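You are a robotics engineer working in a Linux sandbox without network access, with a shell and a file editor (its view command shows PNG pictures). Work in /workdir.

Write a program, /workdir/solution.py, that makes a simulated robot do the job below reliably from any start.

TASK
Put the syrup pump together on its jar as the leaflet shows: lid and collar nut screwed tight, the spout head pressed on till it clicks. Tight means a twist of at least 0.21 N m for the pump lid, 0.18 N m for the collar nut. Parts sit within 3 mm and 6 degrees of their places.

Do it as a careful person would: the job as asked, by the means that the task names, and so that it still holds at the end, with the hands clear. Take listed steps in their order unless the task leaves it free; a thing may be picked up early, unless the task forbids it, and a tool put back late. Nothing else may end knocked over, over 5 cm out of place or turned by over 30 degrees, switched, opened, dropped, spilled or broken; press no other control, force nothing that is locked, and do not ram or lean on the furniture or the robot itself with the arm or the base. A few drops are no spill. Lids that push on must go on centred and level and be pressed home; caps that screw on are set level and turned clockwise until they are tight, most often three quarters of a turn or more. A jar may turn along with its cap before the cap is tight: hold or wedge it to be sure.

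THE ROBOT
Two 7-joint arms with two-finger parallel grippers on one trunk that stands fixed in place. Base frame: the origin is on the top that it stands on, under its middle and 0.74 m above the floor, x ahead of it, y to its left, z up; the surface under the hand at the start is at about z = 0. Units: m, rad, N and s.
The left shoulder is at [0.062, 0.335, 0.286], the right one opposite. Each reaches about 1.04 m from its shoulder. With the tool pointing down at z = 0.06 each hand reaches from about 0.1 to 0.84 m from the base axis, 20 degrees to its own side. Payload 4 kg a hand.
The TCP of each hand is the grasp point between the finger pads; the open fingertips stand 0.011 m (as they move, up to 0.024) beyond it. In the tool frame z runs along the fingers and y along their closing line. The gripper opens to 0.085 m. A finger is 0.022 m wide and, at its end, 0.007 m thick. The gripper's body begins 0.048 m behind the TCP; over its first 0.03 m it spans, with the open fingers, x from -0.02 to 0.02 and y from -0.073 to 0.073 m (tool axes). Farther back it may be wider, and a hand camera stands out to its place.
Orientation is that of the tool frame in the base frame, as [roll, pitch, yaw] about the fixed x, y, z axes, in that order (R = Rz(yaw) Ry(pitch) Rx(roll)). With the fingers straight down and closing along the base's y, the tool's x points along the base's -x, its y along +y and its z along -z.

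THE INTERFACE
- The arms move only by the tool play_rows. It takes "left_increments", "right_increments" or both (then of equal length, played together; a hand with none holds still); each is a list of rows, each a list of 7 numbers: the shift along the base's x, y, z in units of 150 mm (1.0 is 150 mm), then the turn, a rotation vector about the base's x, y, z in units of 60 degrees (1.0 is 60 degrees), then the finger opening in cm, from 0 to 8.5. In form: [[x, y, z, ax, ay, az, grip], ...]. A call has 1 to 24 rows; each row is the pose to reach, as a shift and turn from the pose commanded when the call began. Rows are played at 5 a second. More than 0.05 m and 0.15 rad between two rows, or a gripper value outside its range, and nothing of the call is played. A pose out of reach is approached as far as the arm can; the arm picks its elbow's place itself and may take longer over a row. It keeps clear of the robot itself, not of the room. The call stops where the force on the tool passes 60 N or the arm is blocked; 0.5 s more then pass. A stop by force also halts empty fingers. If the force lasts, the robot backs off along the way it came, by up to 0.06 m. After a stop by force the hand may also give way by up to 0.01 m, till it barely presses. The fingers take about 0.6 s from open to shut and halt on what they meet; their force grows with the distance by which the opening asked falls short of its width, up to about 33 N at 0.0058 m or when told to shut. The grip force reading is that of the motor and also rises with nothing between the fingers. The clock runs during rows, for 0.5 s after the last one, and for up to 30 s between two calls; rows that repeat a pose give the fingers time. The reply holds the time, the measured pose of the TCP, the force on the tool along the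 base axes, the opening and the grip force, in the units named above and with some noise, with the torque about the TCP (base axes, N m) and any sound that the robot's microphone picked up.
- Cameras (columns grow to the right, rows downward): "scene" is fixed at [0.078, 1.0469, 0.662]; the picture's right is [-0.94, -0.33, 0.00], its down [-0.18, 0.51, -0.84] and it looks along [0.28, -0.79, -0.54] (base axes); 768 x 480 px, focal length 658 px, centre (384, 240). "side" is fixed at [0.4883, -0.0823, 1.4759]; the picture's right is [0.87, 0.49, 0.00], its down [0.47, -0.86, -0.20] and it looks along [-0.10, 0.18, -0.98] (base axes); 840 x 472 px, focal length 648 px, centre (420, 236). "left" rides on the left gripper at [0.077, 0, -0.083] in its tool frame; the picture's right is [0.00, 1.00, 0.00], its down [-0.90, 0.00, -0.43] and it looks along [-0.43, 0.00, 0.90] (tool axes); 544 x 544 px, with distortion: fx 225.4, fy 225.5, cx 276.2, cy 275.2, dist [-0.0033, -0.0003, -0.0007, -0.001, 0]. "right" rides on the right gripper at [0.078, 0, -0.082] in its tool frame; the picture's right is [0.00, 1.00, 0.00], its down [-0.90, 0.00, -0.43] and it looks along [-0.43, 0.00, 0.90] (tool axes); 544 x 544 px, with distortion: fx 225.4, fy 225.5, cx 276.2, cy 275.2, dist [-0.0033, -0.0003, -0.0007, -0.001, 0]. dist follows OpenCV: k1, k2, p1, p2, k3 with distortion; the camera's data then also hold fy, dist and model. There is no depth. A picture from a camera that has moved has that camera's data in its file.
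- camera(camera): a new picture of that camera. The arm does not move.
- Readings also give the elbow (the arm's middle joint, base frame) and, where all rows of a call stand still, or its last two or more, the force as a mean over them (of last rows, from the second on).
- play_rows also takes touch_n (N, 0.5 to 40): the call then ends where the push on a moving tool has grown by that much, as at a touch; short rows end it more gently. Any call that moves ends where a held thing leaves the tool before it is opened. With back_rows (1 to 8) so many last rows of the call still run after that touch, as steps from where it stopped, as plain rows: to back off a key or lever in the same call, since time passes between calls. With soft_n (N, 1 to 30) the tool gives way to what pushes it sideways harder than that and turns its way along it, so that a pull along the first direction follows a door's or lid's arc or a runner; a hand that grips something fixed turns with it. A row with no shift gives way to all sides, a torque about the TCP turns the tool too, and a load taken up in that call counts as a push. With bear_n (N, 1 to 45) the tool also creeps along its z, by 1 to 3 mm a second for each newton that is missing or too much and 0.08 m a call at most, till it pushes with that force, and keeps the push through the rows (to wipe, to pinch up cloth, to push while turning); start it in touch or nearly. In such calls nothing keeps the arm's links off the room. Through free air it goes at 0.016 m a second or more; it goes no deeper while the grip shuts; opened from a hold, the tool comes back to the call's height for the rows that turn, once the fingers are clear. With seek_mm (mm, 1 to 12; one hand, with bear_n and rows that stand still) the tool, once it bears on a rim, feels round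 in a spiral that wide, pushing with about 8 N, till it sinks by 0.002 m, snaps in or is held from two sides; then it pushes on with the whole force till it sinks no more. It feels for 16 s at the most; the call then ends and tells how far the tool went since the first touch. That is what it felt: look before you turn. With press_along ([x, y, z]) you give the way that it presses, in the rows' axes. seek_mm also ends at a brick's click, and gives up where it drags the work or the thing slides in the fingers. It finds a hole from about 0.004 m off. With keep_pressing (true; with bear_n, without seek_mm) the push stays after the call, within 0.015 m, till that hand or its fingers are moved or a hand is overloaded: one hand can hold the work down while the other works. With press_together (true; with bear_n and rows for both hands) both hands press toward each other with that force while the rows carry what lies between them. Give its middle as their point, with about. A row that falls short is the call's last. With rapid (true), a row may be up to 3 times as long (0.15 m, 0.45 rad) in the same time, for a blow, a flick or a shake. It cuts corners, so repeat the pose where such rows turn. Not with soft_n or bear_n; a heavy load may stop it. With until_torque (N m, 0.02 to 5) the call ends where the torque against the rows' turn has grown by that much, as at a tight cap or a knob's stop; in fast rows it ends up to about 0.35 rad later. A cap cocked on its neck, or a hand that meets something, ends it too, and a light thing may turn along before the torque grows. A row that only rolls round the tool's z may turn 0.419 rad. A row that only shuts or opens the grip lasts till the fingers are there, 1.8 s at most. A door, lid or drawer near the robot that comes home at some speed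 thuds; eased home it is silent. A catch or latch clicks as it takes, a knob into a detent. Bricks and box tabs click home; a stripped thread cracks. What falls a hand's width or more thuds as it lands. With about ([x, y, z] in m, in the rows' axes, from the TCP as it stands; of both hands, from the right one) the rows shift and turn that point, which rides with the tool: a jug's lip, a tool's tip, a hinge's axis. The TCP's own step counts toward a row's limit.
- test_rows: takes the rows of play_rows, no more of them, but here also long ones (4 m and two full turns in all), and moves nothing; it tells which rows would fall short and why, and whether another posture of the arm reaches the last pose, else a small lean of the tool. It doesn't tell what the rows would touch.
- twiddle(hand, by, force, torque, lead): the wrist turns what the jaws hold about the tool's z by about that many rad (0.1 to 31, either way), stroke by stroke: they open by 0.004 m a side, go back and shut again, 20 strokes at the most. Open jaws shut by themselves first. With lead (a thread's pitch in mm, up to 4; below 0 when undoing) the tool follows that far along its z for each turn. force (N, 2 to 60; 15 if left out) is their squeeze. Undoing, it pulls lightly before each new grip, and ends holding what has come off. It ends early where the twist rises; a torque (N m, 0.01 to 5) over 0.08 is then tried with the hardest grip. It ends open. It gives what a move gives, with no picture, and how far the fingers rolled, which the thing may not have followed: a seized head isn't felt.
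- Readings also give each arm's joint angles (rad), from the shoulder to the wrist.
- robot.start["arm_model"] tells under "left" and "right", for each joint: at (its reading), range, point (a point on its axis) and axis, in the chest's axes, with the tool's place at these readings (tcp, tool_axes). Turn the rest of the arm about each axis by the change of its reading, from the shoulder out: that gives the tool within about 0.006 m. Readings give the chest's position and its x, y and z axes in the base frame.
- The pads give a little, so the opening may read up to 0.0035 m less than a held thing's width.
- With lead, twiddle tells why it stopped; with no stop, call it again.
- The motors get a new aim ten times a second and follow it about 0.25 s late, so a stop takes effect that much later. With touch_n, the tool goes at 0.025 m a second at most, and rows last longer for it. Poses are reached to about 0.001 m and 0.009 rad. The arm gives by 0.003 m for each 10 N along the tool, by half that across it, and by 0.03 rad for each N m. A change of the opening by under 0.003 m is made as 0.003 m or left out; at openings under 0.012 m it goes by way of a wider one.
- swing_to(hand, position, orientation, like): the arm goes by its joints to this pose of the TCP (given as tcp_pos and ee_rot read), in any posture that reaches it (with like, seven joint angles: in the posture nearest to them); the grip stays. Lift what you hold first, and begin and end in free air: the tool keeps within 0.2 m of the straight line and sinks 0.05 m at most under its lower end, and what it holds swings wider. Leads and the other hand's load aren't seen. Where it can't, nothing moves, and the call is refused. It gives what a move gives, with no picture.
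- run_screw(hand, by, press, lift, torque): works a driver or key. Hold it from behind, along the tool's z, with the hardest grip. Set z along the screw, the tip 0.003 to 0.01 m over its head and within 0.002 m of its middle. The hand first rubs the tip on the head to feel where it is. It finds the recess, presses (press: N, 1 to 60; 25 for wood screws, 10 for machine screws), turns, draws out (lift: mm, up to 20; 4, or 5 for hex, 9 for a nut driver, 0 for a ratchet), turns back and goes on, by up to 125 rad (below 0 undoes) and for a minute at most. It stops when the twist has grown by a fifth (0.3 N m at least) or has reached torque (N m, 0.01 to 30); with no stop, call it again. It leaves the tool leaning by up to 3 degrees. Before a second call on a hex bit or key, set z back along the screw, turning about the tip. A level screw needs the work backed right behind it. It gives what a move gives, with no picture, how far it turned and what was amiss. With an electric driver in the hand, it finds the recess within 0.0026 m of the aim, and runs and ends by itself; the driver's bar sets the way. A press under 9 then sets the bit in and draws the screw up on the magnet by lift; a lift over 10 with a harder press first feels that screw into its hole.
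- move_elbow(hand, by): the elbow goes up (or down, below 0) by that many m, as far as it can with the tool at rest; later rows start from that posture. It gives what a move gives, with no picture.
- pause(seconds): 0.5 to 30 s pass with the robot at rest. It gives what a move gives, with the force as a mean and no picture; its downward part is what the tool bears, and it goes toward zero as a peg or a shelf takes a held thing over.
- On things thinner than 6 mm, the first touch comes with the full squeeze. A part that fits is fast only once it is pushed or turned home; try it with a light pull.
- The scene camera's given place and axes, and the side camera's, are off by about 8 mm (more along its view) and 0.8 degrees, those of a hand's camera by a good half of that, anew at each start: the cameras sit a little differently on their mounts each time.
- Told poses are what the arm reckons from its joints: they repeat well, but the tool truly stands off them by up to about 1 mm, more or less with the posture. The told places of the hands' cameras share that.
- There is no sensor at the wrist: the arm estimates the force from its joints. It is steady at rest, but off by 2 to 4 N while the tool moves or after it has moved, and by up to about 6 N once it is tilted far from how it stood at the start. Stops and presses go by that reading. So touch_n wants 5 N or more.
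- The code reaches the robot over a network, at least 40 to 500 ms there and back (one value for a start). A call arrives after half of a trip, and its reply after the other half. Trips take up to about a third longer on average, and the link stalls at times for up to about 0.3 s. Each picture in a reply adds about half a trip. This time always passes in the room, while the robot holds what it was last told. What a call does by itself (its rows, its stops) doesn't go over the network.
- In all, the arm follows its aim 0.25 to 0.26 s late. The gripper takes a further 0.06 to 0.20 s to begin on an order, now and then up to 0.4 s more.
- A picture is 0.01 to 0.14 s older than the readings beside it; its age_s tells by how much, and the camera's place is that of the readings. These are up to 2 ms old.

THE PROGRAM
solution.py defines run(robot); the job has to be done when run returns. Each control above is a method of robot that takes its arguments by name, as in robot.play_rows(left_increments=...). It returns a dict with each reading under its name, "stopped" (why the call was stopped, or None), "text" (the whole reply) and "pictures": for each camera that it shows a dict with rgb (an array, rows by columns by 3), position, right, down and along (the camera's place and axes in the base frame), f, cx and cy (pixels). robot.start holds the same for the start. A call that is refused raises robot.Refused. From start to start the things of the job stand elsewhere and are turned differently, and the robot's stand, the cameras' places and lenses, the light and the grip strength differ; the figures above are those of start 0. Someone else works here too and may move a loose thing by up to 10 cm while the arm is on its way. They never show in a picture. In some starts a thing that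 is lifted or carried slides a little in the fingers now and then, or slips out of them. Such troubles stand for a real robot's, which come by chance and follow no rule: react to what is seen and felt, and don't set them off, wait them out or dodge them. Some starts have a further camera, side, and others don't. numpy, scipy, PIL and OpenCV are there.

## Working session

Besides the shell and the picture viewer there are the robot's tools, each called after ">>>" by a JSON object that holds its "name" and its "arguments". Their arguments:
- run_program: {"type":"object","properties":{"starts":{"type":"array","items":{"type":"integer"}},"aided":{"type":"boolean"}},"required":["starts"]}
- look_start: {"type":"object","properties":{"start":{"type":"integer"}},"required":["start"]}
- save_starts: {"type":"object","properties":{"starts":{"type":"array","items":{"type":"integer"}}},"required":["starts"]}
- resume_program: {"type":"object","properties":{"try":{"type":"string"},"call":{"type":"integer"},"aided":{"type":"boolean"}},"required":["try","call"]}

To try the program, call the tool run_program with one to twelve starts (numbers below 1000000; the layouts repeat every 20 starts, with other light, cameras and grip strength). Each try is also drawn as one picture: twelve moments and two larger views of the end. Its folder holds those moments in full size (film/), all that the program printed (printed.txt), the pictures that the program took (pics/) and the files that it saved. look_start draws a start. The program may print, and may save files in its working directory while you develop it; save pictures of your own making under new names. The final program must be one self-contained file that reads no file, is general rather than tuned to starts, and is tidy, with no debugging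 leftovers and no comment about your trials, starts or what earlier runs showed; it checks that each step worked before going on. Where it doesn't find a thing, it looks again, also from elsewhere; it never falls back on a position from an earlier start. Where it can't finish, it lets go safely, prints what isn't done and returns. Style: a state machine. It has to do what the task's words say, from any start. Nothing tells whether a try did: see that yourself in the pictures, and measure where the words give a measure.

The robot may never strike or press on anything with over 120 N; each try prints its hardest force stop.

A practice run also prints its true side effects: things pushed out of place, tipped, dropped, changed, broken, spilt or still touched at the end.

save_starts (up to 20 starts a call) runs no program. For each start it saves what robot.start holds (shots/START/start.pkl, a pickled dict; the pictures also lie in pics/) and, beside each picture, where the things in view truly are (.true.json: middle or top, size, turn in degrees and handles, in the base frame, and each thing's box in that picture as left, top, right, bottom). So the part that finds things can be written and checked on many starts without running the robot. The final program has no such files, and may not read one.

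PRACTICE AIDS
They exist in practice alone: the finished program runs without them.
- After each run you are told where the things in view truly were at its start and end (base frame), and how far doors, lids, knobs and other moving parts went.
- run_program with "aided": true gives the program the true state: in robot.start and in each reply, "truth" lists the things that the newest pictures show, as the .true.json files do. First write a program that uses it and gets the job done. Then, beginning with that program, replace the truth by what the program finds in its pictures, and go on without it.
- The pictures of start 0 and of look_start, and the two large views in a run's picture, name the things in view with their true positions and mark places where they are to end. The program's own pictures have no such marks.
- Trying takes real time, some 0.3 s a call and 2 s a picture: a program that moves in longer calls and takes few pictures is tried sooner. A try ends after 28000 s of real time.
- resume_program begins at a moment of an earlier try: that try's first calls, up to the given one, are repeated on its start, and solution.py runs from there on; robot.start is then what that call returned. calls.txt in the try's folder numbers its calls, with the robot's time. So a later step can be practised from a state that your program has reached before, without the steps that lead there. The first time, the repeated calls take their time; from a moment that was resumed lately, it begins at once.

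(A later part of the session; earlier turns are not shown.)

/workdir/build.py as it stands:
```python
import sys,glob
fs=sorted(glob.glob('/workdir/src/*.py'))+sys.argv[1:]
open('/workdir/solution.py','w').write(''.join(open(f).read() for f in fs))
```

```bash
cd /workdir && ls && wc -l src/*.py && diff -rq src src_036; python3 build.py && md5sum solution.py && ls runs | tail -30
```

```text
__pycache__
build.py
dev
pics
runs
shots
solution.py
src
src_015
src_016
src_017
src_018
src_025
src_027
src_030
src_031
src_033
src_035
src_036
start0
view
   146 src/10_geometry.py
   149 src/15_shapes.py
   224 src/20_parts.py
   220 src/30_arm.py
   286 src/40_planner.py
   192 src/50_vision.py
   221 src/60_finding.py
   167 src/65_eyes.py
   184 src/70_holds.py
   506 src/80_job.py
  2295 total
50334c293d745d368bd645e1dedbdc11  solution.py
045_start226
045_start300
045_start301
045_start302
045_start305
045_start310
045_start312
045_start315
046_start232
046_start233
046_start234
046_start235
046_start236
046_start237
046_start238
046_start239
046_start240
046_start241
046_start242
046_start243
048_start196
048_start203
048_start217
048_start219
048_start237
048_start243
048_start3
048_start322
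048_start344
048_start366
```

```bash
cd /workdir && ls runs/048_start322 runs/048_start322/pics | head -120; cat dev/log.sh; cat runs/048_start322/out.txt | cut -c1-260 | head -200
```

```text
runs/048_start322:
bore.pkl
calls.txt
film
film.png
out.txt
pics
printed.txt
solution.py

runs/048_start322/pics:
000_left.json
000_left.png
000_right.json
000_right.png
000_scene.json
000_scene.png
000_side.json
000_side.png
003_right.json
003_right.png
007_right.json
007_right.png
010_right.json
010_right.png
014_right.json
014_right.png
018_left.json
018_left.png
021_left.json
021_left.png
025_left.json
025_left.png
028_left.json
028_left.png
034_right.json
034_right.png
037_right.json
037_right.png
046_right.json
046_right.png
049_right.json
049_right.png
058_right.json
058_right.png
064_right.json
064_right.png
069_right.json
069_right.png
073_right.json
073_right.png
076_right.json
076_right.png
081_left.json
081_left.png
085_left.json
085_left.png
088_left.json
088_left.png
092_left.json
092_left.png
097_left.json
097_left.png
101_left.json
101_left.png
104_left.json
104_left.png
107_left.json
107_left.png
111_left.json
111_left.png
116_right.json
116_right.png
120_right.json
120_right.png
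124_right.json
124_right.png
127_right.json
127_right.png
132_left.json
132_left.png
136_left.json
136_left.png
140_left.json
140_left.png
143_left.json
143_left.png
147_left.json
147_left.png
151_right.json
151_right.png
156_left.json
156_left.png
160_right.json
160_right.png
165_left.json
165_left.png
169_right.json
169_right.png
174_left.json
174_left.png
177_left.json
177_left.png
182_right.json
182_right.png
186_left.json
186_left.png
189_left.json
189_left.png
194_left.json
194_left.png
198_right.json
198_right.png
203_left.json
203_left.png
206_left.json
206_left.png
210_right.json
210_right.png
215_left.json
#!/bin/bash
# usage: dev/log.sh run from to  (call numbers)
awk -v a=$2 -v b=$3 '/^#[0-9]/{n=substr($1,2)+0} n>=a && n<=b' /workdir/runs/$1/out.txt | grep -v "^       [a-z]" | sed 's/; the commanded pose.*//; s/the force on the tool changed by as much as was asked/TOUCH/; s/np.float64//g' | cut -c1-${4:-190}
#0 t=0 survey pump lid
      on pump pump lid 0.19 off [ 0.8 -0.7  3.5] lean 2.1 yaw -0.1 err [-239.7  121.5  113.8] 2.1deg
      top [-13. -48. 112.  40.] walls [(array([-0., -1., -0.]), np.float64(0.4700000000000227))]
       syrup jar [485.    9.4  -0.2] err [ 1.   0.4 -0.7] 0.0deg
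       leaflet [ 762.7 -333.7   -1. ] no truth
       pump lid [ 725.6 -112.7   -0.1] err [ 0.6  0.3 -0.6] 0.0deg
       drain rack [ 241.8 -144.8   -0.2] err [ 0.8 -0.8 -0.2] 0.7deg
       collar nut [595.4 133.7  -0.1] err [ 2.4  0.7 -0.6] 0.0deg
       pump barrel [ 319.5 -197.7   10.7] err [1.2 0.7 0.8] 0.5deg
       spout head [725.6   3.7  -0.1] err [ 1.6  0.3 -0.1] 0.3deg
       guide bush [81.8 48.3 -0. ] err [ 0.8  0.3 -0.5] 0.0deg
       portion ring [308.8  -9.9  -0. ] err [ 0.8  0.1 -0. ] 0.0deg
       pump plunger [ 216.4 -147.2    7.7] err [ 0.4  0.8 -0.3] 0.0deg
       pump spring [ 421.8 -200.6   -0.3] err [ 1.8 -0.6 -0.8] 0.0deg
       valve ball [ 590.3 -190.3   -0. ] err [ 1.3  1.7 -0. ] 0.0deg
#24 t=38 choose pump lid
      plan right pump lid cost 2.58 tilt 15 to lean 0 w 0.0516 final True cpu 1.1
#24 t=38 approach pump lid
      refind pump lid 1.31 err [ 0.9  1.1 -0.5] 0.0deg
      refind pump lid 1.26 err [ 0.9  1.  -0.5] 0.0deg
#31 t=81 grip pump lid
       #34 t=85.9 p=[0.722, -0.1132, 0.0363] yaw=0.26 q7=-0.609 F=[0.1, 1.6, -0.9] T=[-0.3, -0.07, 0.09] w=0.0515 g=40.9
#34 t=86 lift pump lid
#35 t=87 align pump lid
      held pump lid change [-2.2 -0.1 -0.1] 0.1deg err [ 0.6  0.8 -0.3] 0.2deg
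      refind syrup jar 1.23 err [ 1.6  1.7 -0.6] 0.0deg
      held pump lid change [-0.1  0.   0.1] 0.1deg err [ 1.2  0.6 -0.5] 0.2deg
      refind syrup jar 1.22 err [ 1.6  1.7 -0.6] 0.0deg
#42 t=95 insert pump lid
      lower #43 t=96.6 p=[0.4843, 0.0105, 0.1492] yaw=0.262 q7=-1.175 F=[1.5, 3.0, 5.6] T=[-0.68, -0.1, 0.08] w=0.0512 g=40.0 foot 112.7 err [-1.1 -0.1 -0.9] 1.8deg
#43 t=97 release pump lid
#46 t=100 check pump lid
      refind syrup jar 0.72 err [10.7  8.1 -0.5] 0.0deg
      NOT THERE syrup jar
check: the syrup jar is not where it was
#48 t=100 recover pump lid
#48 t=100 survey pump lid
      top [-13. -48. 112.  40.] walls [(array([-0., -1., -0.]), np.float64(0.4700000000000227))]
       syrup jar MISSING no truth
       leaflet [ 762.8 -333.8   -0.9] no truth
       pump lid [485.6  10.7 110.9] err [-10.6  -4.5  -0.7] 9.0deg
       drain rack [ 241.8 -144.7   -0.2] err [ 0.8 -0.7 -0.2] 0.7deg
       collar nut [595.5 133.7  -0.1] err [ 2.5  0.7 -0.6] 0.0deg
       pump barrel [ 319.6 -197.5   10.6] err [1.3 0.9 0.7] 0.6deg
       spout head [725.8   3.1  -0. ] err [ 1.8 -0.4 -0. ] 0.7deg
       guide bush [81.8 48.5 -0. ] err [ 0.8  0.5 -0.5] 0.0deg
       portion ring [308.7  -9.9   0. ] err [0.7 0.1 0. ] 0.0deg
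       pump plunger [ 216.5 -147.2    7.7] err [ 0.5  0.8 -0.3] 0.0deg
       pump spring [ 421.8 -200.2   -0.3] err [ 1.8 -0.2 -0.8] 0.0deg
       valve ball [ 590.3 -191.6   -0. ] err [ 1.3  0.4 -0. ] 0.0deg
#76 t=148 choose pump lid
      plan right pump lid cost 2.58 tilt 15 to lean 0 w 0.0516 final True cpu 0.0
#76 t=148 search pump lid
      top [-13. -48. 112.  40.] walls [(array([-0., -1., -0.]), np.float64(0.4700000000000227))]
       syrup jar [495.4  16.5  -0.4] err [11.4  7.5 -0.9] 0.0deg
       leaflet [ 762.8 -333.8   -0.9] err [ 1.7  0.2 -1.4] 0.3deg
       pump lid [495.4  16.5 110.6] err [-0.7  1.4 -1. ] 9.0deg
       drain rack [ 241.8 -144.7   -0.2] err [ 0.8 -0.7 -0.2] 0.7deg
       collar nut [595.5 133.7  -0.1] err [ 2.5  0.7 -0.6] 0.0deg
       pump barrel [ 319.6 -197.5   10.6] err [1.3 0.9 0.7] 0.6deg
       spout head [725.8   3.1  -0. ] err [ 1.8 -0.4 -0. ] 0.7deg
       guide bush [81.8 48.5 -0. ] err [ 0.8  0.5 -0.5] 0.0deg
       portion ring [308.7  -9.9   0. ] err [0.7 0.1 0. ] 0.0deg
       pump plunger [ 216.5 -147.2    7.7] err [ 0.5  0.8 -0.3] 0.0deg
       pump spring [ 421.8 -200.2   -0.3] err [ 1.8 -0.2 -0.8] 0.0deg
       valve ball [ 590.3 -191.6   -0. ] err [ 1.3  0.4 -0. ] 0.0deg
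#86 t=179 choose pump lid
      plan left pump lid cost 1.13 tilt 0 to lean -1 w 0.0516 final True cpu 0.1
#86 t=179 approach pump lid
      refind syrup jar 0.86 err [11.   7.5 -0.5] 0.0deg
      refind syrup jar 0.84 err [10.9  7.4 -0.6] 0.0deg
      NOT THERE syrup jar
approach: the syrup jar is not where it was
#92 t=184 recover pump lid
#92 t=184 survey pump lid
      top [-13. -48. 112.  40.] walls [(array([-0., -1., -0.]), np.float64(0.4700000000000227))]
       syrup jar MISSING no truth
       leaflet [ 762.7 -333.7   -0.9] no truth
       pump lid [495.   16.5 111. ] err [-1.1  1.4 -0.6] 9.0deg
       drain rack [ 241.9 -144.7   -0.2] err [ 0.9 -0.7 -0.2] 0.6deg
       collar nut [595.5 133.6  -0.1] err [ 2.5  0.6 -0.6] 0.0deg
       pump barrel [ 319.7 -197.5   10.6] err [1.4 0.8 0.8] 0.6deg
       spout head [725.9   3.5  -0.1] err [ 1.9  0.1 -0.1] 0.9deg
       guide bush [82.  48.6  0. ] err [ 1.   0.6 -0.5] 0.0deg
       portion ring [308.7  -9.8   0. ] err [0.7 0.2 0. ] 0.0deg
       pump plunger [ 216.6 -147.1    7.7] err [ 0.6  0.9 -0.3] 0.0deg
       pump spring [ 422.  -200.2   -0.3] err [ 2.  -0.2 -0.8] 0.0deg
       valve ball [ 590.3 -192.2   -0. ] err [ 1.3 -0.2 -0. ] 0.0deg
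#120 t=236 choose pump lid
      plan left pump lid cost 1.13 tilt 0 to lean -1 w 0.0516 final True cpu 0.0
#120 t=236 search pump lid
      top [-13. -48. 112.  40.] walls [(array([-0., -1., -0.]), np.float64(0.4700000000000227))]
       syrup jar MISSING no truth
       leaflet [ 762.7 -333.7   -0.9] err [ 1.7  0.3 -1.4] 0.2deg
       pump lid [495.   16.5 111. ] err [-1.1  1.4 -0.6] 9.0deg
       drain rack [ 241.9 -144.7   -0.2] err [ 0.9 -0.7 -0.2] 0.6deg
       collar nut [595.5 133.6  -0.1] err [ 2.5  0.6 -0.6] 0.0deg
       pump barrel [ 319.7 -197.5   10.6] err [1.4 0.8 0.8] 0.6deg
       spout head [725.9   3.5  -0.1] err [ 1.9  0.1 -0.1] 0.9deg
       guide bush [82.  48.6  0. ] err [ 1.   0.6 -0.5] 0.0deg
       portion ring [308.7  -9.8   0. ] err [0.7 0.2 0. ] 0.0deg
       pump plunger [ 216.6 -147.1    7.7] err [ 0.6  0.9 -0.3] 0.0deg
       pump spring [ 422.  -200.2   -0.3] err [ 2.  -0.2 -0.8] 0.0deg
       valve ball [ 590.3 -192.2   -0. ] err [ 1.3 -0.2 -0. ] 0.0deg
      top [-13. -48. 112.  40.] walls [(array([-0., -1., -0.]), np.float64(0.4700000000000227))]
       syrup jar MISSING no truth
       leaflet [ 762.7 -333.7   -0.9] err [ 1.7  0.3 -1.4] 0.2deg
       pump lid [495.   16.5 111. ] err [-1.1  1.4 -0.6] 9.0deg
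       drain rack [ 241.9 -144.7   -0.2] err [ 0.9 -0.7 -0.2] 0.6deg
       collar nut [595.5 133.6  -0.1] err [ 2.5  0.6 -0.6] 0.0deg
       pump barrel [ 319.7 -197.5   10.6] err [1.4 0.8 0.8] 0.6deg
       spout head [725.9   3.5  -0.1] err [ 1.9  0.1 -0.1] 0.9deg
       guide bush [82.  48.6  0. ] err [ 1.   0.6 -0.5] 0.0deg
       portion ring [308.7  -9.8   0. ] err [0.7 0.2 0. ] 0.0deg
       pump plunger [ 216.6 -147.1    7.7] err [ 0.6  0.9 -0.3] 0.0deg
       pump spring [ 422.  -200.2   -0.3] err [ 2.  -0.2 -0.8] 0.0deg
       valve ball [ 590.3 -192.2   -0. ] err [ 1.3 -0.2 -0. ] 0.0deg
#158 t=319 choose pump lid
      plan left pump lid cost 1.13 tilt 0 to lean -1 w 0.0516 final True cpu 0.0
#158 t=319 search pump lid
      top [-13. -48. 112.  40.] walls [(array([-0., -1., -0.]), np.float64(0.4700000000000227))]
       syrup jar MISSING no truth
       leaflet [ 762.7 -333.7   -0.9] err [ 1.7  0.3 -1.4] 0.2deg
       pump lid [495.   16.5 111. ] err [-1.1  1.4 -0.6] 9.0deg
       drain rack [ 241.9 -144.7   -0.2] err [ 0.9 -0.7 -0.2] 0.6deg
       collar nut [595.5 133.6  -0.1] err [ 2.5  0.6 -0.6] 0.0deg
       pump barrel [ 319.7 -197.5   10.6] err [1.4 0.8 0.8] 0.6deg
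       spout head [725.9   3.5  -0.1] err [ 1.9  0.1 -0.1] 0.9deg
       guide bush [82.  48.6  0. ] err [ 1.   0.6 -0.5] 0.0deg
       portion ring [308.7  -9.8   0. ] err [0.7 0.2 0. ] 0.0deg
       pump plunger [ 216.6 -147.1    7.7] err [ 0.6  0.9 -0.3] 0.0deg
       pump spring [ 422.  -200.2   -0.3] err [ 2.  -0.2 -0.8] 0.0deg
       valve ball [ 590.3 -192.2   -0. ] err [ 1.3 -0.2 -0. ] 0.0deg
      top [-13. -48. 112.  40.] walls [(array([-0., -1., -0.]), np.float64(0.4700000000000227))]
       syrup jar MISSING no truth
       leaflet [ 762.7 -333.7   -0.9] err [ 1.7  0.3 -1.4] 0.2deg
       pump lid [495.   16.5 111. ] err [-1.1  1.4 -0.6] 9.0deg
       drain rack [ 241.9 -144.7   -0.2] err [ 0.9 -0.7 -0.2] 0.6deg
       collar nut [595.5 133.6  -0.1] err [ 2.5  0.6 -0.6] 0.0deg
       pump barrel [ 319.7 -197.5   10.6] err [1.4 0.8 0.8] 0.6deg
       spout head [725.9   3.5  -0.1] err [ 1.9  0.1 -0.1] 0.9deg
       guide bush [82.  48.6  0. ] err [ 1.   0.6 -0.5] 0.0deg
       portion ring [308.7  -9.8   0. ] err [0.7 0.2 0. ] 0.0deg
       pump plunger [ 216.6 -147.1    7.7] err [ 0.6  0.9 -0.3] 0.0deg
       pump spring [ 422.  -200.2   -0.3] err [ 2.  -0.2 -0.8] 0.0deg
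       valve ball [ 590.3 -192.2   -0. ] err [ 1.3 -0.2 -0. ] 0.0deg
#187 t=372 choose pump lid
      plan left pump lid cost 1.13 tilt 0 to lean -1 w 0.0516 final True cpu 0.0
#187 t=372 search pump lid
      top [-13. -48. 112.  40.] walls [(array([-0., -1., -0.]), np.float64(0.4700000000000227))]
       syrup jar MISSING no truth
       leaflet [ 762.7 -333.7   -0.9] err [ 1.7  0.3 -1.4] 0.2deg
       pump lid [495.   16.5 111. ] err [-1.1  1.4 -0.6] 9.0deg
       drain rack [ 241.9 -144.7   -0.2] err [ 0.9 -0.7 -0.2] 0.6deg
       collar nut [595.5 133.6  -0.1] err [ 2.5  0.6 -0.6] 0.0deg
       pump barrel [ 319.7 -197.5   10.6] err [1.4 0.8 0.8] 0.6deg
       spout head [725.9   3.5  -0.1] err [ 1.9  0.1 -0.1] 0.9deg
       guide bush [82.  48.6  0. ] err [ 1.   0.6 -0.5] 0.0deg
       portion ring [308.7  -9.8   0. ] err [0.7 0.2 0. ] 0.0deg
       pump plunger [ 216.6 -147.1    7.7] err [ 0.6  0.9 -0.3] 0.0deg
       pump spring [ 422.  -200.2   -0.3] err [ 2.  -0.2 -0.8] 0.0deg
       valve ball [ 590.3 -192.2   -0. ] err [ 1.3 -0.2 -0. ] 0.0deg
      top [-13. -48. 112.  40.] walls [(array([-0., -1., -0.]), np.float64(0.4700000000000227))]
       syrup jar MISSING no truth
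       leaflet [ 762.7 -333.7   -0.9] err [ 1.7  0.3 -1.4] 0.2deg
       pump lid [495.   16.5 111. ] err [-1.1  1.4 -0.6] 9.0deg
       drain rack [ 241.9 -144.7   -0.2] err [ 0.9 -0.7 -0.2] 0.6deg
       collar nut [595.5 133.6  -0.1] err [ 2.5  0.6 -0.6] 0.0deg
       pump barrel [ 319.7 -197.5   10.6] err [1.4 0.8 0.8] 0.6deg
       spout head [725.9   3.5  -0.1] err [ 1.9  0.1 -0.1] 0.9deg
       guide bush [82.  48.6  0. ] err [ 1.   0.6 -0.5] 0.0deg
       portion ring [308.7  -9.8   0. ] err [0.7 0.2 0. ] 0.0deg
       pump plunger [ 216.6 -147.1    7.7] err [ 0.6  0.9 -0.3] 0.0deg
       pump spring [ 422.  -200.2   -0.3] err [ 2.  -0.2 -0.8] 0.0deg
       valve ball [ 590.3 -192.2   -0. ] err [ 1.3 -0.2 -0. ] 0.0deg
#209 t=412 choose pump lid
      plan left pump lid cost 1.13 tilt 0 to lean -1 w 0.0516 final True cpu 0.0
#209 t=412 search pump lid
#209 t=412 finish pump lid
not done: pump lid, pump barrel, valve ball, pump spring, pump plunger, guide bush, collar nut, portion ring, spout head
0
```

```bash
cd /workdir && cat src/80_job.py
```

```text
# ----------------------------------------------------------------------------
# The job: each state is a method that does one step, checks it and returns the next state
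# ----------------------------------------------------------------------------

SURVEY_STATIONS = [(0.36, 0.22), (0.33, 0.20), (0.38, 0.24), (0.30, 0.20)]
SURVEY_HEIGHT = 0.36
MAX_SETBACKS, MAX_PLANS, MAX_SEARCHES, MAX_FAILED_CHECKS = 8, 20, 4, 5
LIGHT_TWIST, FIRM_TWIST = dict(bear_n=10, until_torque=0.42), dict(bear_n=16, until_torque=0.62)
BALL_CONTRAST = 0.53
TROUBLES = Setback, ValueError, LookupError  # a fit or a plan that cannot be worked out counts as a setback too


class Job:
    """plan is the move in hand, and inside the pose of the held part in the tool's frame.

    watcher is the arm whose camera checks the pump, and doubts counts each arm's checks since one was passed.
    """

    def __init__(self, robot):
        self.rig = Rig(robot)
        self.world = World(self.rig.arms)
        self.planner = Planner(self.rig, self.world)
        self.chooser = Chooser(self.planner)
        self.eyes = Eyes(self.rig, self.world)
        self.done, self.driven, self.counts, self.turned = [], set(), Counter(), Counter()
        self.plan, self.inside, self.label_read = None, None, False
        self.watcher, self.doubts = None, Counter()

    def run(self):
        state = self.survey
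        while state:
            try:
                state = state()
            except TROUBLES as setback:
                print(f"{state.__name__}: {setback}")
                state = self.recover if self.count("setbacks") <= MAX_SETBACKS else self.finish

    @property
    def part(self):
        """The part whose turn it is."""
        return STEPS[min(len(self.done), len(STEPS) - 1)]

    def count(self, what):
        """Count one more of something for the present step, and give the sum."""
        self.counts[what, self.part] += 1
        return self.counts[what, self.part]

    # ---- Looking round

    def survey(self):
        """Look at the whole top with both hands, each turned four ways.

        What a dazzled camera keeps from being found is sought again in the other one's views alone.
        """
        views, first = {}, self.world.top is None
        for arm in reversed(self.rig.arms):
            side, shots = np.sign(arm.base[1]), []
            unwind = -np.sign(arm.joints[6] * arm.axes[6, 2])
            arm.order = FULL_OPENING
            for quarter, (x, y) in enumerate(SURVEY_STATIONS):
                station = pointing_down((x, side * y, SURVEY_HEIGHT), unwind * quarter * np.pi / 2)
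                try:
                    self.planner.try_in_turn([(arm, station)], tidy=not first)
                except NoWay:
                    continue
                shots.append(self.eyes.shoot(arm))
            views[arm] = self.eyes.develop(arm, shots or [self.eyes.shoot(arm)])
        self.eyes.update(list(chain(*views.values())))
        for arm in self.rig.arms:
            if arm.glare:
                self.eyes.update(views[self.rig.other(arm)], keep=True)
        self.label_read = False
        if first and any(thing not in self.world.poses for thing in THINGS):
            return self.search
        loose = self.part in self.world.poses and self.part not in self.world.stacked
        return self.check if loose and self.on_axis(self.world.poses[self.part]) else self.choose

    def search(self):
        """Look for what is missing from closer by: where something like it showed, and then all over the top."""
        round_ = self.count("searches")
        if round_ > MAX_SEARCHES:
            return self.finish
        inset = np.array([(0.14 + 0.06 * round_, 0.06 + 0.06 * round_), (-0.1, -0.05)])
        grid, yaws = top_grid(self.world.top + inset, 0.27).reshape(-1, 3), SPINS[::3]
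        for spots, heights in ((self.eyes.hunches, (0.12, 0.2, 0.28)), (grid, (0.31, 0.37))):
            views = []
            for spot in spots:
                poses = np.array([pointing_down(spot + UP * height, yaw) for height in heights for yaw in yaws])
                costs = np.add.outer(15 * np.array(heights), np.cos(yaws - 2.4 * (round_ + len(views)))).ravel()
                with suppress(NoWay):
                    views.append(self.eyes.look(self.planner.visit(self.rig.arms, poses, costs)))
            if views:
                self.eyes.update(views, keep=True)
            if all(thing in self.world.poses for thing in THINGS):
                break
        return self.choose

    def read_label(self):
        """The spout is to point a quarter turn from the jar's label: look for that from all round, then at its ends."""
        sightings = []
        for arm in self.rig.arms:
            arm.order = FULL_OPENING
        readings = (self.sight_label(bearing * np.pi / 4, sightings) for bearing in (0, 4, 2, 6, 1, 5, 3, 7))
        facing = next((reading for reading in readings if reading is not None), None)
        if facing is None:
            print("the jar's label could not be seen, so the spout may point another way than in the leaflet")
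        else:
            for bearing in (facing - 0.8, facing + 0.8):
                reading = self.sight_label(bearing, sightings)
                facing = facing if reading is None else reading
            self.world.put(JAR, pose_of(self.world.poses[JAR][:3, 3]) @ turn(z=facing + np.pi / 2))
        self.label_read = True
        return self.choose

    def sight_label(self, bearing, sightings):
        """Add a view of the jar's wall from about that bearing; gives the way that the label faces, or None."""
        choices = [(bearing + aside, distance, height) for aside in (0, 0.3, -0.3)
                   for distance, height in ((0.17, 0.245), (0.12, 0.25), (0.23, 0.28))]
        poses = np.array([pointing_down(self.world.poses[JAR][:3, 3] + heading(angle) * distance + UP * height,
                                        angle + np.pi) for angle, distance, height in choices])
        costs = [abs(angle - bearing) + 5 * height for angle, _, height in choices]
        try:
            view = self.eyes.look(self.planner.visit(self.rig.arms, poses, costs))
        except NoWay:
            return None
        self.confirm(JAR, [view])
        sightings.append((view, self.world.poses[JAR]))
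        return label_bearing(sightings)

    def confirm(self, thing, views):
        """Refit a thing that should be in view, and give how far that moved it."""
        before = self.world.poses[thing]
        pose = self.eyes.refind(thing, views)[1]
        if not self.eyes.is_there(thing, pose, views):
            self.eyes.misses.append((thing, before))
            raise Setback(f"the {thing.name} is not where it was")
        self.world.put(thing, pose)
        return length(transform(pose, thing.corners) - transform(before, thing.corners)).max()

    # ---- Taking a part

    def choose(self):
        """Decide what to take next, with which hand and by which hold."""
        part = self.part
        if len(self.done) == len(STEPS) or self.count("plans") > MAX_PLANS:
            return self.finish
        if JAR not in self.world.poses or part not in self.world.poses:
            return self.search
        if part is SPOUT and not self.label_read:
            return self.read_label
        if part in self.world.stacked and (part in self.driven or part not in DRIVEN):
            return self.check
        plan = self.chooser.to_drive(part) if part in self.world.stacked else self.chooser.to_build(part)
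        if plan is None:
            self.eyes.misses.append((part, self.world.poses[part]))
            raise Setback(f"no hand can take the {part.name} as it lies")
        self.plan = plan
        return self.approach

    @property
    def grasp(self):
        """The tool pose of the planned hold."""
        return self.world.poses[self.plan.part] @ self.plan.hold.pose

    def approach(self):
        """Bring the hand over the part, and go on only if two looks agree on where it is."""
        _, part, arm, hold, target, _ = self.plan
        thing, grasp = JAR if part in self.world.stacked else part, self.grasp
        later = [] if target is None else [shift(z=rise) @ target @ hold.pose for rise in (0, 0.12)]
        arm.order = hold.width + PLAY
        hovers = [grasp @ shift(x, y, -0.07) for x, y in ((-0.035, 0), (-0.02, 0.03), (-0.02, -0.03), (0, 0))]
        hovers = [hover for hover in hovers
                  if self.planner.hand_clearance(between(grasp @ BACK_OFF, hover, 3), arm.order).min() > 0.012]
        hovers = [*[hovers[i] for i in np.argsort(-self.eyes.sights(arm, hovers, thing))[:2]], grasp @ BACK_OFF]
        try:
            self.planner.park(self.rig.other(arm), [grasp, *later])
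            self.planner.try_in_turn([(arm, hover) for hover in hovers], then=[grasp @ BACK_OFF, grasp])
        except NoWay:
            self.chooser.shunned.append((arm, grasp))
            return self.choose
        views = [self.eyes.look(arm)]
        if thing is part and self.eyes.lies_otherwise(part, views) or self.confirm(thing, views) > 0.005:
            return self.choose
        self.rig.insist(self.rig.glide(arm, self.grasp @ BACK_OFF, self.grasp @ shift(z=-0.035)))
        views.append(self.eyes.look(arm))
        if self.confirm(thing, views) > 0.0025 or self.planner.hand_clearance(self.grasp[None], arm.order)[0] < -0.001:
            return self.choose
        return self.grip

    def grip(self):
        """Feel the way in, shut the fingers and check the width."""
        _, part, arm, hold, target, _ = self.plan
        self.rig.insist(self.rig.glide(arm, self.grasp @ shift(z=-0.03)))
        self.rig.glide(arm, self.grasp, step=0.005, touch_n=10)
        arrived = length(gap(arm.pose, self.grasp)[0]) < 0.003
        if arrived:
            self.rig.set_fingers(arm, 0)
        if not (arrived and self.holding(0.0023)):
            self.chooser.shunned.append((arm, self.grasp))
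            self.eyes.misses.append((part, self.world.poses[part]))
            self.let_go()
            raise Setback(f"the fingers did not get hold of the {part.name}")
        if target is None:
            return self.press if part is SPOUT else self.screw
        self.world.take(part)
        self.take_up(inverse(hold.pose))
        return self.lift

    def holding(self, excess=0.004):
        return -0.005 < self.plan.arm.opening - self.plan.hold.width < excess

    def take_up(self, inside):
        """Note where the held part sits in the tool's frame."""
        points = transform(inside, self.plan.part.cloud[::2])
        self.inside, self.plan.arm.load = inside, np.column_stack([points, np.full(len(points), 0.003)])

    def look_at_load(self):
        """Take a view, and see that the part is still in the fingers and how it sits there."""
        view = self.eyes.look(self.plan.arm)
        if not self.holding():
            raise Setback(f"the {self.plan.part.name} slipped out of the fingers")
        if self.plan.part not in IN_BORE:
            self.take_up(fit_held(self.plan.part, view, self.inside))
        view.block(view.free, [transform(view.tool @ self.inside, hull) for hull in self.plan.part.hulls])
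        return view

    def lift(self):
        """Lift the part clear of where it lay."""
        arm = self.plan.arm
        rise = max(0.02, self.over_pump() - self.foot_height()) if self.on_axis(arm.pose @ self.inside) else 0.02
        self.rig.insist(self.rig.glide(arm, shift(z=rise) @ arm.aim))
        return self.align if self.plan.final else self.set_down

    def on_axis(self, pose, within=0.015):
        return JAR in self.world.poses and length((pose - self.world.poses[JAR])[:2, 3]) < within

    def over_pump(self):
        return self.world.pump().height + 0.019

    def set_down(self):
        """Put the part down in the open."""
        _, part, arm, _, target, _ = self.plan
        down = target @ inverse(self.inside)
        self.planner.park(self.rig.other(arm), [down])
        self.planner.travel(arm, shift(z=0.03) @ down, then=[down, down @ BACK_OFF])
        self.look_at_load()
        self.rig.insist(self.rig.glide(arm, shift(z=0.02) @ target @ inverse(self.inside)))
        self.lower(shift(z=-0.003) @ target @ inverse(self.inside))
        self.world.put(part, target)
        self.let_go()
        if part.stays(target):
            return self.choose
        away = between(arm.aim, arm.aim @ shift(z=-0.09), 9)
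        blocked = self.planner.hand_clearance(away, arm.order, skip=[part]) < 0.005
        self.rig.play(arm, away[:max(1, np.argmax(np.r_[blocked, True]))])
        return self.survey

    # ---- Building it in

    def tool_for(self, height):
        """The tool pose that holds the part upright on the pump's axis, with its foot at that height."""
        jar, part = self.world.poses[JAR], self.plan.part
        spin = 0.0 if part is SPOUT else yaw_of(self.plan.target @ self.plan.hold.pose @ self.inside) - yaw_of(jar)
        return jar @ shift(z=height) @ turn(z=spin) @ inverse(self.inside)

    def align(self):
        """Measure the pump and the held part with the same camera, and bring the part over its place."""
        _, part, arm, _, _, _ = self.plan
        if self.count("plans") > MAX_PLANS:
            return self.finish
        over, low = self.tool_for(self.over_pump()), self.tool_for(part.release)
        self.planner.park(self.rig.other(arm), [over, low])
        beside = [between(over, moved(over, out * distance + UP * 0.015), 4)
                  for out in heading(SPINS[::3]) for distance in (0.05, 0.11, 0.18)]
        stands = np.array([over, *[way[-1] for way in beside
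                                   if self.planner.hand_clearance(way, arm.opening, arm.load).min() > 0.006]])
        costs = (length((stands - arm.aim)[:, :2, 3]) + 2 * length((stands - over)[:, :2, 3])
                 + 0.005 * np.maximum(0, 140 - self.eyes.sights(arm, stands, JAR, [(part, self.inside)])))
        stands = [*stands[np.argsort(costs)[:3]], over]
        self.planner.try_in_turn([(arm, stand) for stand in stands], then=[over, low, low @ BACK_OFF])
        views = [self.look_at_load()]
        if self.confirm(JAR, views) > 0.008:
            return self.align
        if not self.on_axis(arm.pose @ self.inside, 0.04):
            self.rig.insist(self.rig.glide(arm, self.tool_for(self.over_pump())))
            views.append(self.look_at_load())
            if self.confirm(JAR, views) > 0.005:
                return self.align
        self.rig.insist(self.rig.glide(arm, self.tool_for(self.over_pump() - 0.011)))
        return self.insert

    def lower(self, goal):
        """Feel the way down to the goal, as far as the fingers stay clear."""
        arm = self.plan.arm
        path = between(arm.aim, goal, 80)
        blocked = self.planner.hand_clearance(path, arm.opening + 0.004) < 0.0005
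        self.rig.glide(arm, path[max(0, np.argmax(np.r_[blocked, True]) - 1)], step=0.004, touch_n=8)
        if not self.holding():
            raise Setback(f"the {self.plan.part.name} slipped out of the fingers")

    def foot_height(self):
        return (self.plan.arm.pose @ self.inside)[2, 3]

    def insert(self):
        """Lower the part into its place; if it stands too high, feel round for the way in, or measure again."""
        _, part, arm, _, _, _ = self.plan
        highest = part.release + 0.001
        self.lower(self.tool_for(part.landing - 0.003))
        if self.foot_height() > highest:
            self.lower(self.tool_for(part.landing - 0.003))
        if self.foot_height() > highest:
            reply = self.rig.stay(arm, 3, bear_n=8, seek_mm=4, press_along=[0, 0, -1])
            highest += 0.003 * ("two sides" in (reply["stopped"] or ""))
            self.lower(shift(z=part.landing - 0.003 - self.foot_height()) @ arm.aim)
        if self.foot_height() <= highest:
            self.world.stack(part, shift(z=part.landing))
            self.inside, arm.load = None, NO_LOAD
            return self.press if part is SPOUT else self.release
        print(f"insert: the {part.name} stands {1000 * (self.foot_height() - part.landing):.0f} mm high")
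        self.rig.insist(self.rig.glide(arm, shift(z=self.over_pump() - self.foot_height()) @ arm.aim))
        if self.count("jams") % 2 == 0:
            raise Setback(f"the {part.name} does not go into its place")
        return self.align

    def press(self):
        """Set the spout head true if it is not, and press it on, harder and harder, till it clicks."""
        arm, jar, place = self.plan.arm, self.world.poses[JAR], self.world.stacked[SPOUT]
        true = shift(z=place[2, 3])
        if length(gap(place, true)[1]) > DEGREE:
            self.rig.glide(arm, jar @ true @ inverse(jar @ place) @ arm.aim, until_torque=0.42)
        for force in (15, 25, 35, 45, 45) if place[2, 3] > SPOUT.seat + 0.003 else ():
            if "snap" in self.rig.stay(arm, 6, bear_n=force, press_along=[0, 0, -1])["text"]:
                break
        self.driven.add(SPOUT)
        return self.release

    def release(self):
        self.let_go()
        return self.check

    def let_go(self):
        """Open the fingers and draw the hand back along them."""
        arm = self.plan.arm
        self.rig.glide(arm, arm.pose)
        self.rig.set_fingers(arm, self.plan.hold.width + PLAY)
        self.inside, arm.load = None, NO_LOAD
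        self.rig.glide(arm, arm.aim @ BACK_OFF)

    def screw(self):
        """Turn the part clockwise, stroke by stroke, till it stops and a firmer twist from a fresh grip stops too."""
        _, part, arm, _, _, _ = self.plan
        stops, free, limit = 0, part.thread - 0.7, max(part.thread, self.turned[part]) + np.pi
        while stops < 2:
            if self.turned[part] > limit or self.count("strokes") > 80:
                raise Setback(f"the {part.name} does not get tight")
            if self.free_roll(1) + self.free_roll(-1) < 0.5:
                self.chooser.shunned.append((arm, arm.pose))
                raise Setback(f"the {arm.name} arm has no room to turn the {part.name}")
            careful = stops or self.turned[part] > free - 0.1
            angle = min(self.free_roll(1), 0.5 if careful else free - self.turned[part])
            effort = FIRM_TWIST if stops else LIGHT_TWIST
            stopped = angle > 0.05 and self.twist(angle, 0.022 if careful else ROW_TURN, effort)
            stops = stops + 1 if stopped else 0
            if stops == 1 or stops == 0 and self.free_roll(1) < 0.3:
                wanted = part.thread + 0.7 - self.turned[part] - self.free_roll(1)
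                self.regrip(min(self.free_roll(-1), max(0.7, wanted)))
        self.driven.add(part)
        return self.release

    def free_roll(self, sense):
        """How far the hand can roll about its own axis, clockwise (1) or back (-1)."""
        arm, planner = self.plan.arm, self.planner
        path = np.array([arm.aim @ turn(z=sense * ROW_TURN * row) for row in range(1, ROWS_PER_CALL + 1)])
        joints = planner.follow(arm, arm.joints[None], path[None])[0][0]
        room_now = planner.arm_clearance(arm, arm.joints[None])[0]
        good = ((arm.slack(joints) > min(0.2, arm.slack(arm.joints) - 0.02))
                & (planner.arm_clearance(arm, joints) > min(0.03, room_now - 0.003))
                & (planner.hand_clearance(path, self.plan.hold.width + PLAY, skip=[JAR, *self.world.stacked]) > 0.008))
        return ROW_TURN * np.argmin(np.r_[good, False])

    def twist(self, angle, step, effort):
        """One stroke, pressing down so that the jar stays; tells whether the torque stopped it.

        The hand circles the pump's axis as it turns, which tells where that is.
        """
        arm, jar = self.plan.arm, self.world.poses[JAR]
        start, rows = arm.pose, int(np.ceil(angle / step - 1e-6))
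        _, reply = self.rig.play(arm, [arm.aim @ turn(z=angle * row / rows) for row in range(1, rows + 1)], **effort)
        self.world.put(JAR, moved(jar, ((start + arm.pose) / 2 - jar)[:3, 3] * (1, 1, 0)))
        self.turned[self.plan.part] += wrap(yaw_of(start) - yaw_of(arm.pose) - 2) + 2
        return "torque" in (reply["stopped"] or "")

    def regrip(self, back):
        """Open, roll back round the pump's axis and grip again."""
        _, part, arm, hold, _, _ = self.plan
        self.rig.glide(arm, arm.pose)
        self.rig.set_fingers(arm, hold.width + PLAY)
        foot = np.interp(self.turned[part], (0, part.thread), (part.landing, part.seat))
        start = self.world.poses[JAR] @ shift(z=foot) @ hold.pose
        start = start @ turn(z=wrap(yaw_of(start) - yaw_of(arm.aim)))
        self.rig.insist(self.rig.glide(arm, start, start @ turn(z=-back / 2), start @ turn(z=-back)))
        self.rig.set_fingers(arm, 0)
        if not self.holding():
            raise Setback(f"the fingers did not shut on the {part.name}")

    def check(self):
        """See that the part sits where it should; if it does not, it is to be driven home or put in anew.

        The hand at work looks, unless its camera is dazzled or the last check was its own and failed.
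        """
        part, views, worker = self.part, [], self.plan and self.plan.arm
        self.watcher = min(self.rig.arms, key=lambda arm: self.doubts[arm] + 8 * arm.glare - 0.5 * (arm is worker))
        self.doubts[self.watcher] += 1
        height = part.seat if part in self.driven else part.landing
        self.world.stack(part, shift(z=height))
        if part in IN_BORE:
            return self.check_bore
        for attempt in range(3):
            at_hand = attempt == 0 and self.on_axis(self.watcher.pose, 0.09) and self.watcher is worker
            views.append(self.eyes.look(worker) if at_hand else self.look_at_pump(2.1 * attempt))
            if part is SPOUT and attempt == 0:
                views.append(self.look_at_pump(0, down_the_axis=True))
            self.confirm(JAR, views)
            score, place = self.eyes.find_on_pump(part, height, views)
            if score > LIKELY and part.sits_true(place, height):
                return self.passed
        print(f"check: the {part.name} is not in its place")
        if self.count("failed checks") > MAX_FAILED_CHECKS:
            return self.finish
        if score > LIKELY and (part in self.driven or self.turned[part]):
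            self.driven.discard(part)
            self.world.stack(part, pose_of(UP * place[2, 3], place[:3, :3] if part is SPOUT else np.eye(3)))
            return self.choose
        self.driven.discard(part)
        self.world.take(part)
        if score < LIKELY:
            return self.survey
        self.world.put(part, self.world.poses[JAR] @ place)
        return self.choose

    def check_bore(self):
        """Look straight down the barrel to see that the ball, or the spring round it, lies on its floor."""
        part = self.part
        for attempt in range(2):
            view = self.look_at_pump(np.pi * attempt, down_the_axis=True)
            self.confirm(JAR, [view])
            if (bore_contrast(view, self.world.poses[JAR]) > BALL_CONTRAST) == (part is BALL):
                return self.passed
        print(f"check: the {part.name} is not in the barrel")
        self.world.take(part)
        return self.survey

    def passed(self):
        """The part is done, unless it is still to be driven home."""
        self.doubts.clear()
        if self.part in self.driven or self.part not in DRIVEN:
            self.done.append(self.part)
        return self.choose

    def look_at_pump(self, bearing, down_the_axis=False):
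        """A view from above the pump, with the hand or the camera over it; a bearing over 0 turns the hand."""
        top = self.world.poses[JAR] @ shift(z=self.world.pump().height + 0.05)
        aside = shift(*-self.eyes.mounts[self.watcher][:2, 3], 0.02) if down_the_axis else np.eye(4)
        poses = np.array([top @ turn(z=spin) @ POINT_DOWN @ aside for spin in SPINS[::2]])
        costs = np.cos(SPINS[::2] - bearing) * (bearing > 0)
        with suppress(NoWay):
            return self.eyes.look(self.planner.visit([self.watcher], poses, costs))
        return self.eyes.look(self.planner.visit([self.rig.other(self.watcher)], poses, costs))

    # ---- When things go wrong

    def recover(self):
        """Set down what is still held, draw the hand back and take a fresh look."""
        held = self.inside is not None and self.holding()
        if held and self.count("set-downs") < 4:
            plan = self.chooser.to_set_down(self.plan, self.inside)
            if plan:
                self.plan = plan
                self.set_down()
        fell_in = self.inside is not None and self.plan.part in IN_BORE and self.on_axis(self.plan.arm.pose, 0.04)
        self.empty_hand()
        return self.check if fell_in else self.survey

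    def empty_hand(self):
        """Let go, but of a carried part only once it is as low as it will go."""
        if self.inside is not None and self.holding():
            self.lower(shift(z=-0.5) @ self.plan.arm.aim)
        if self.plan and self.plan.arm.order == 0:
            self.let_go()

    def finish(self):
        """Take the hands clear and say what, if anything, is not done."""
        for step in (self.empty_hand, *[partial(self.planner.park, arm) for arm in self.rig.arms]):
            try:
                step()
            except TROUBLES as setback:
                print(f"finish: {setback}")
        missing = [part.name for part in STEPS if part not in self.done]
        print("not done: " + ", ".join(missing) if missing else "the pump is put together")
        return None


def run(robot):
    Job(robot).run()
```

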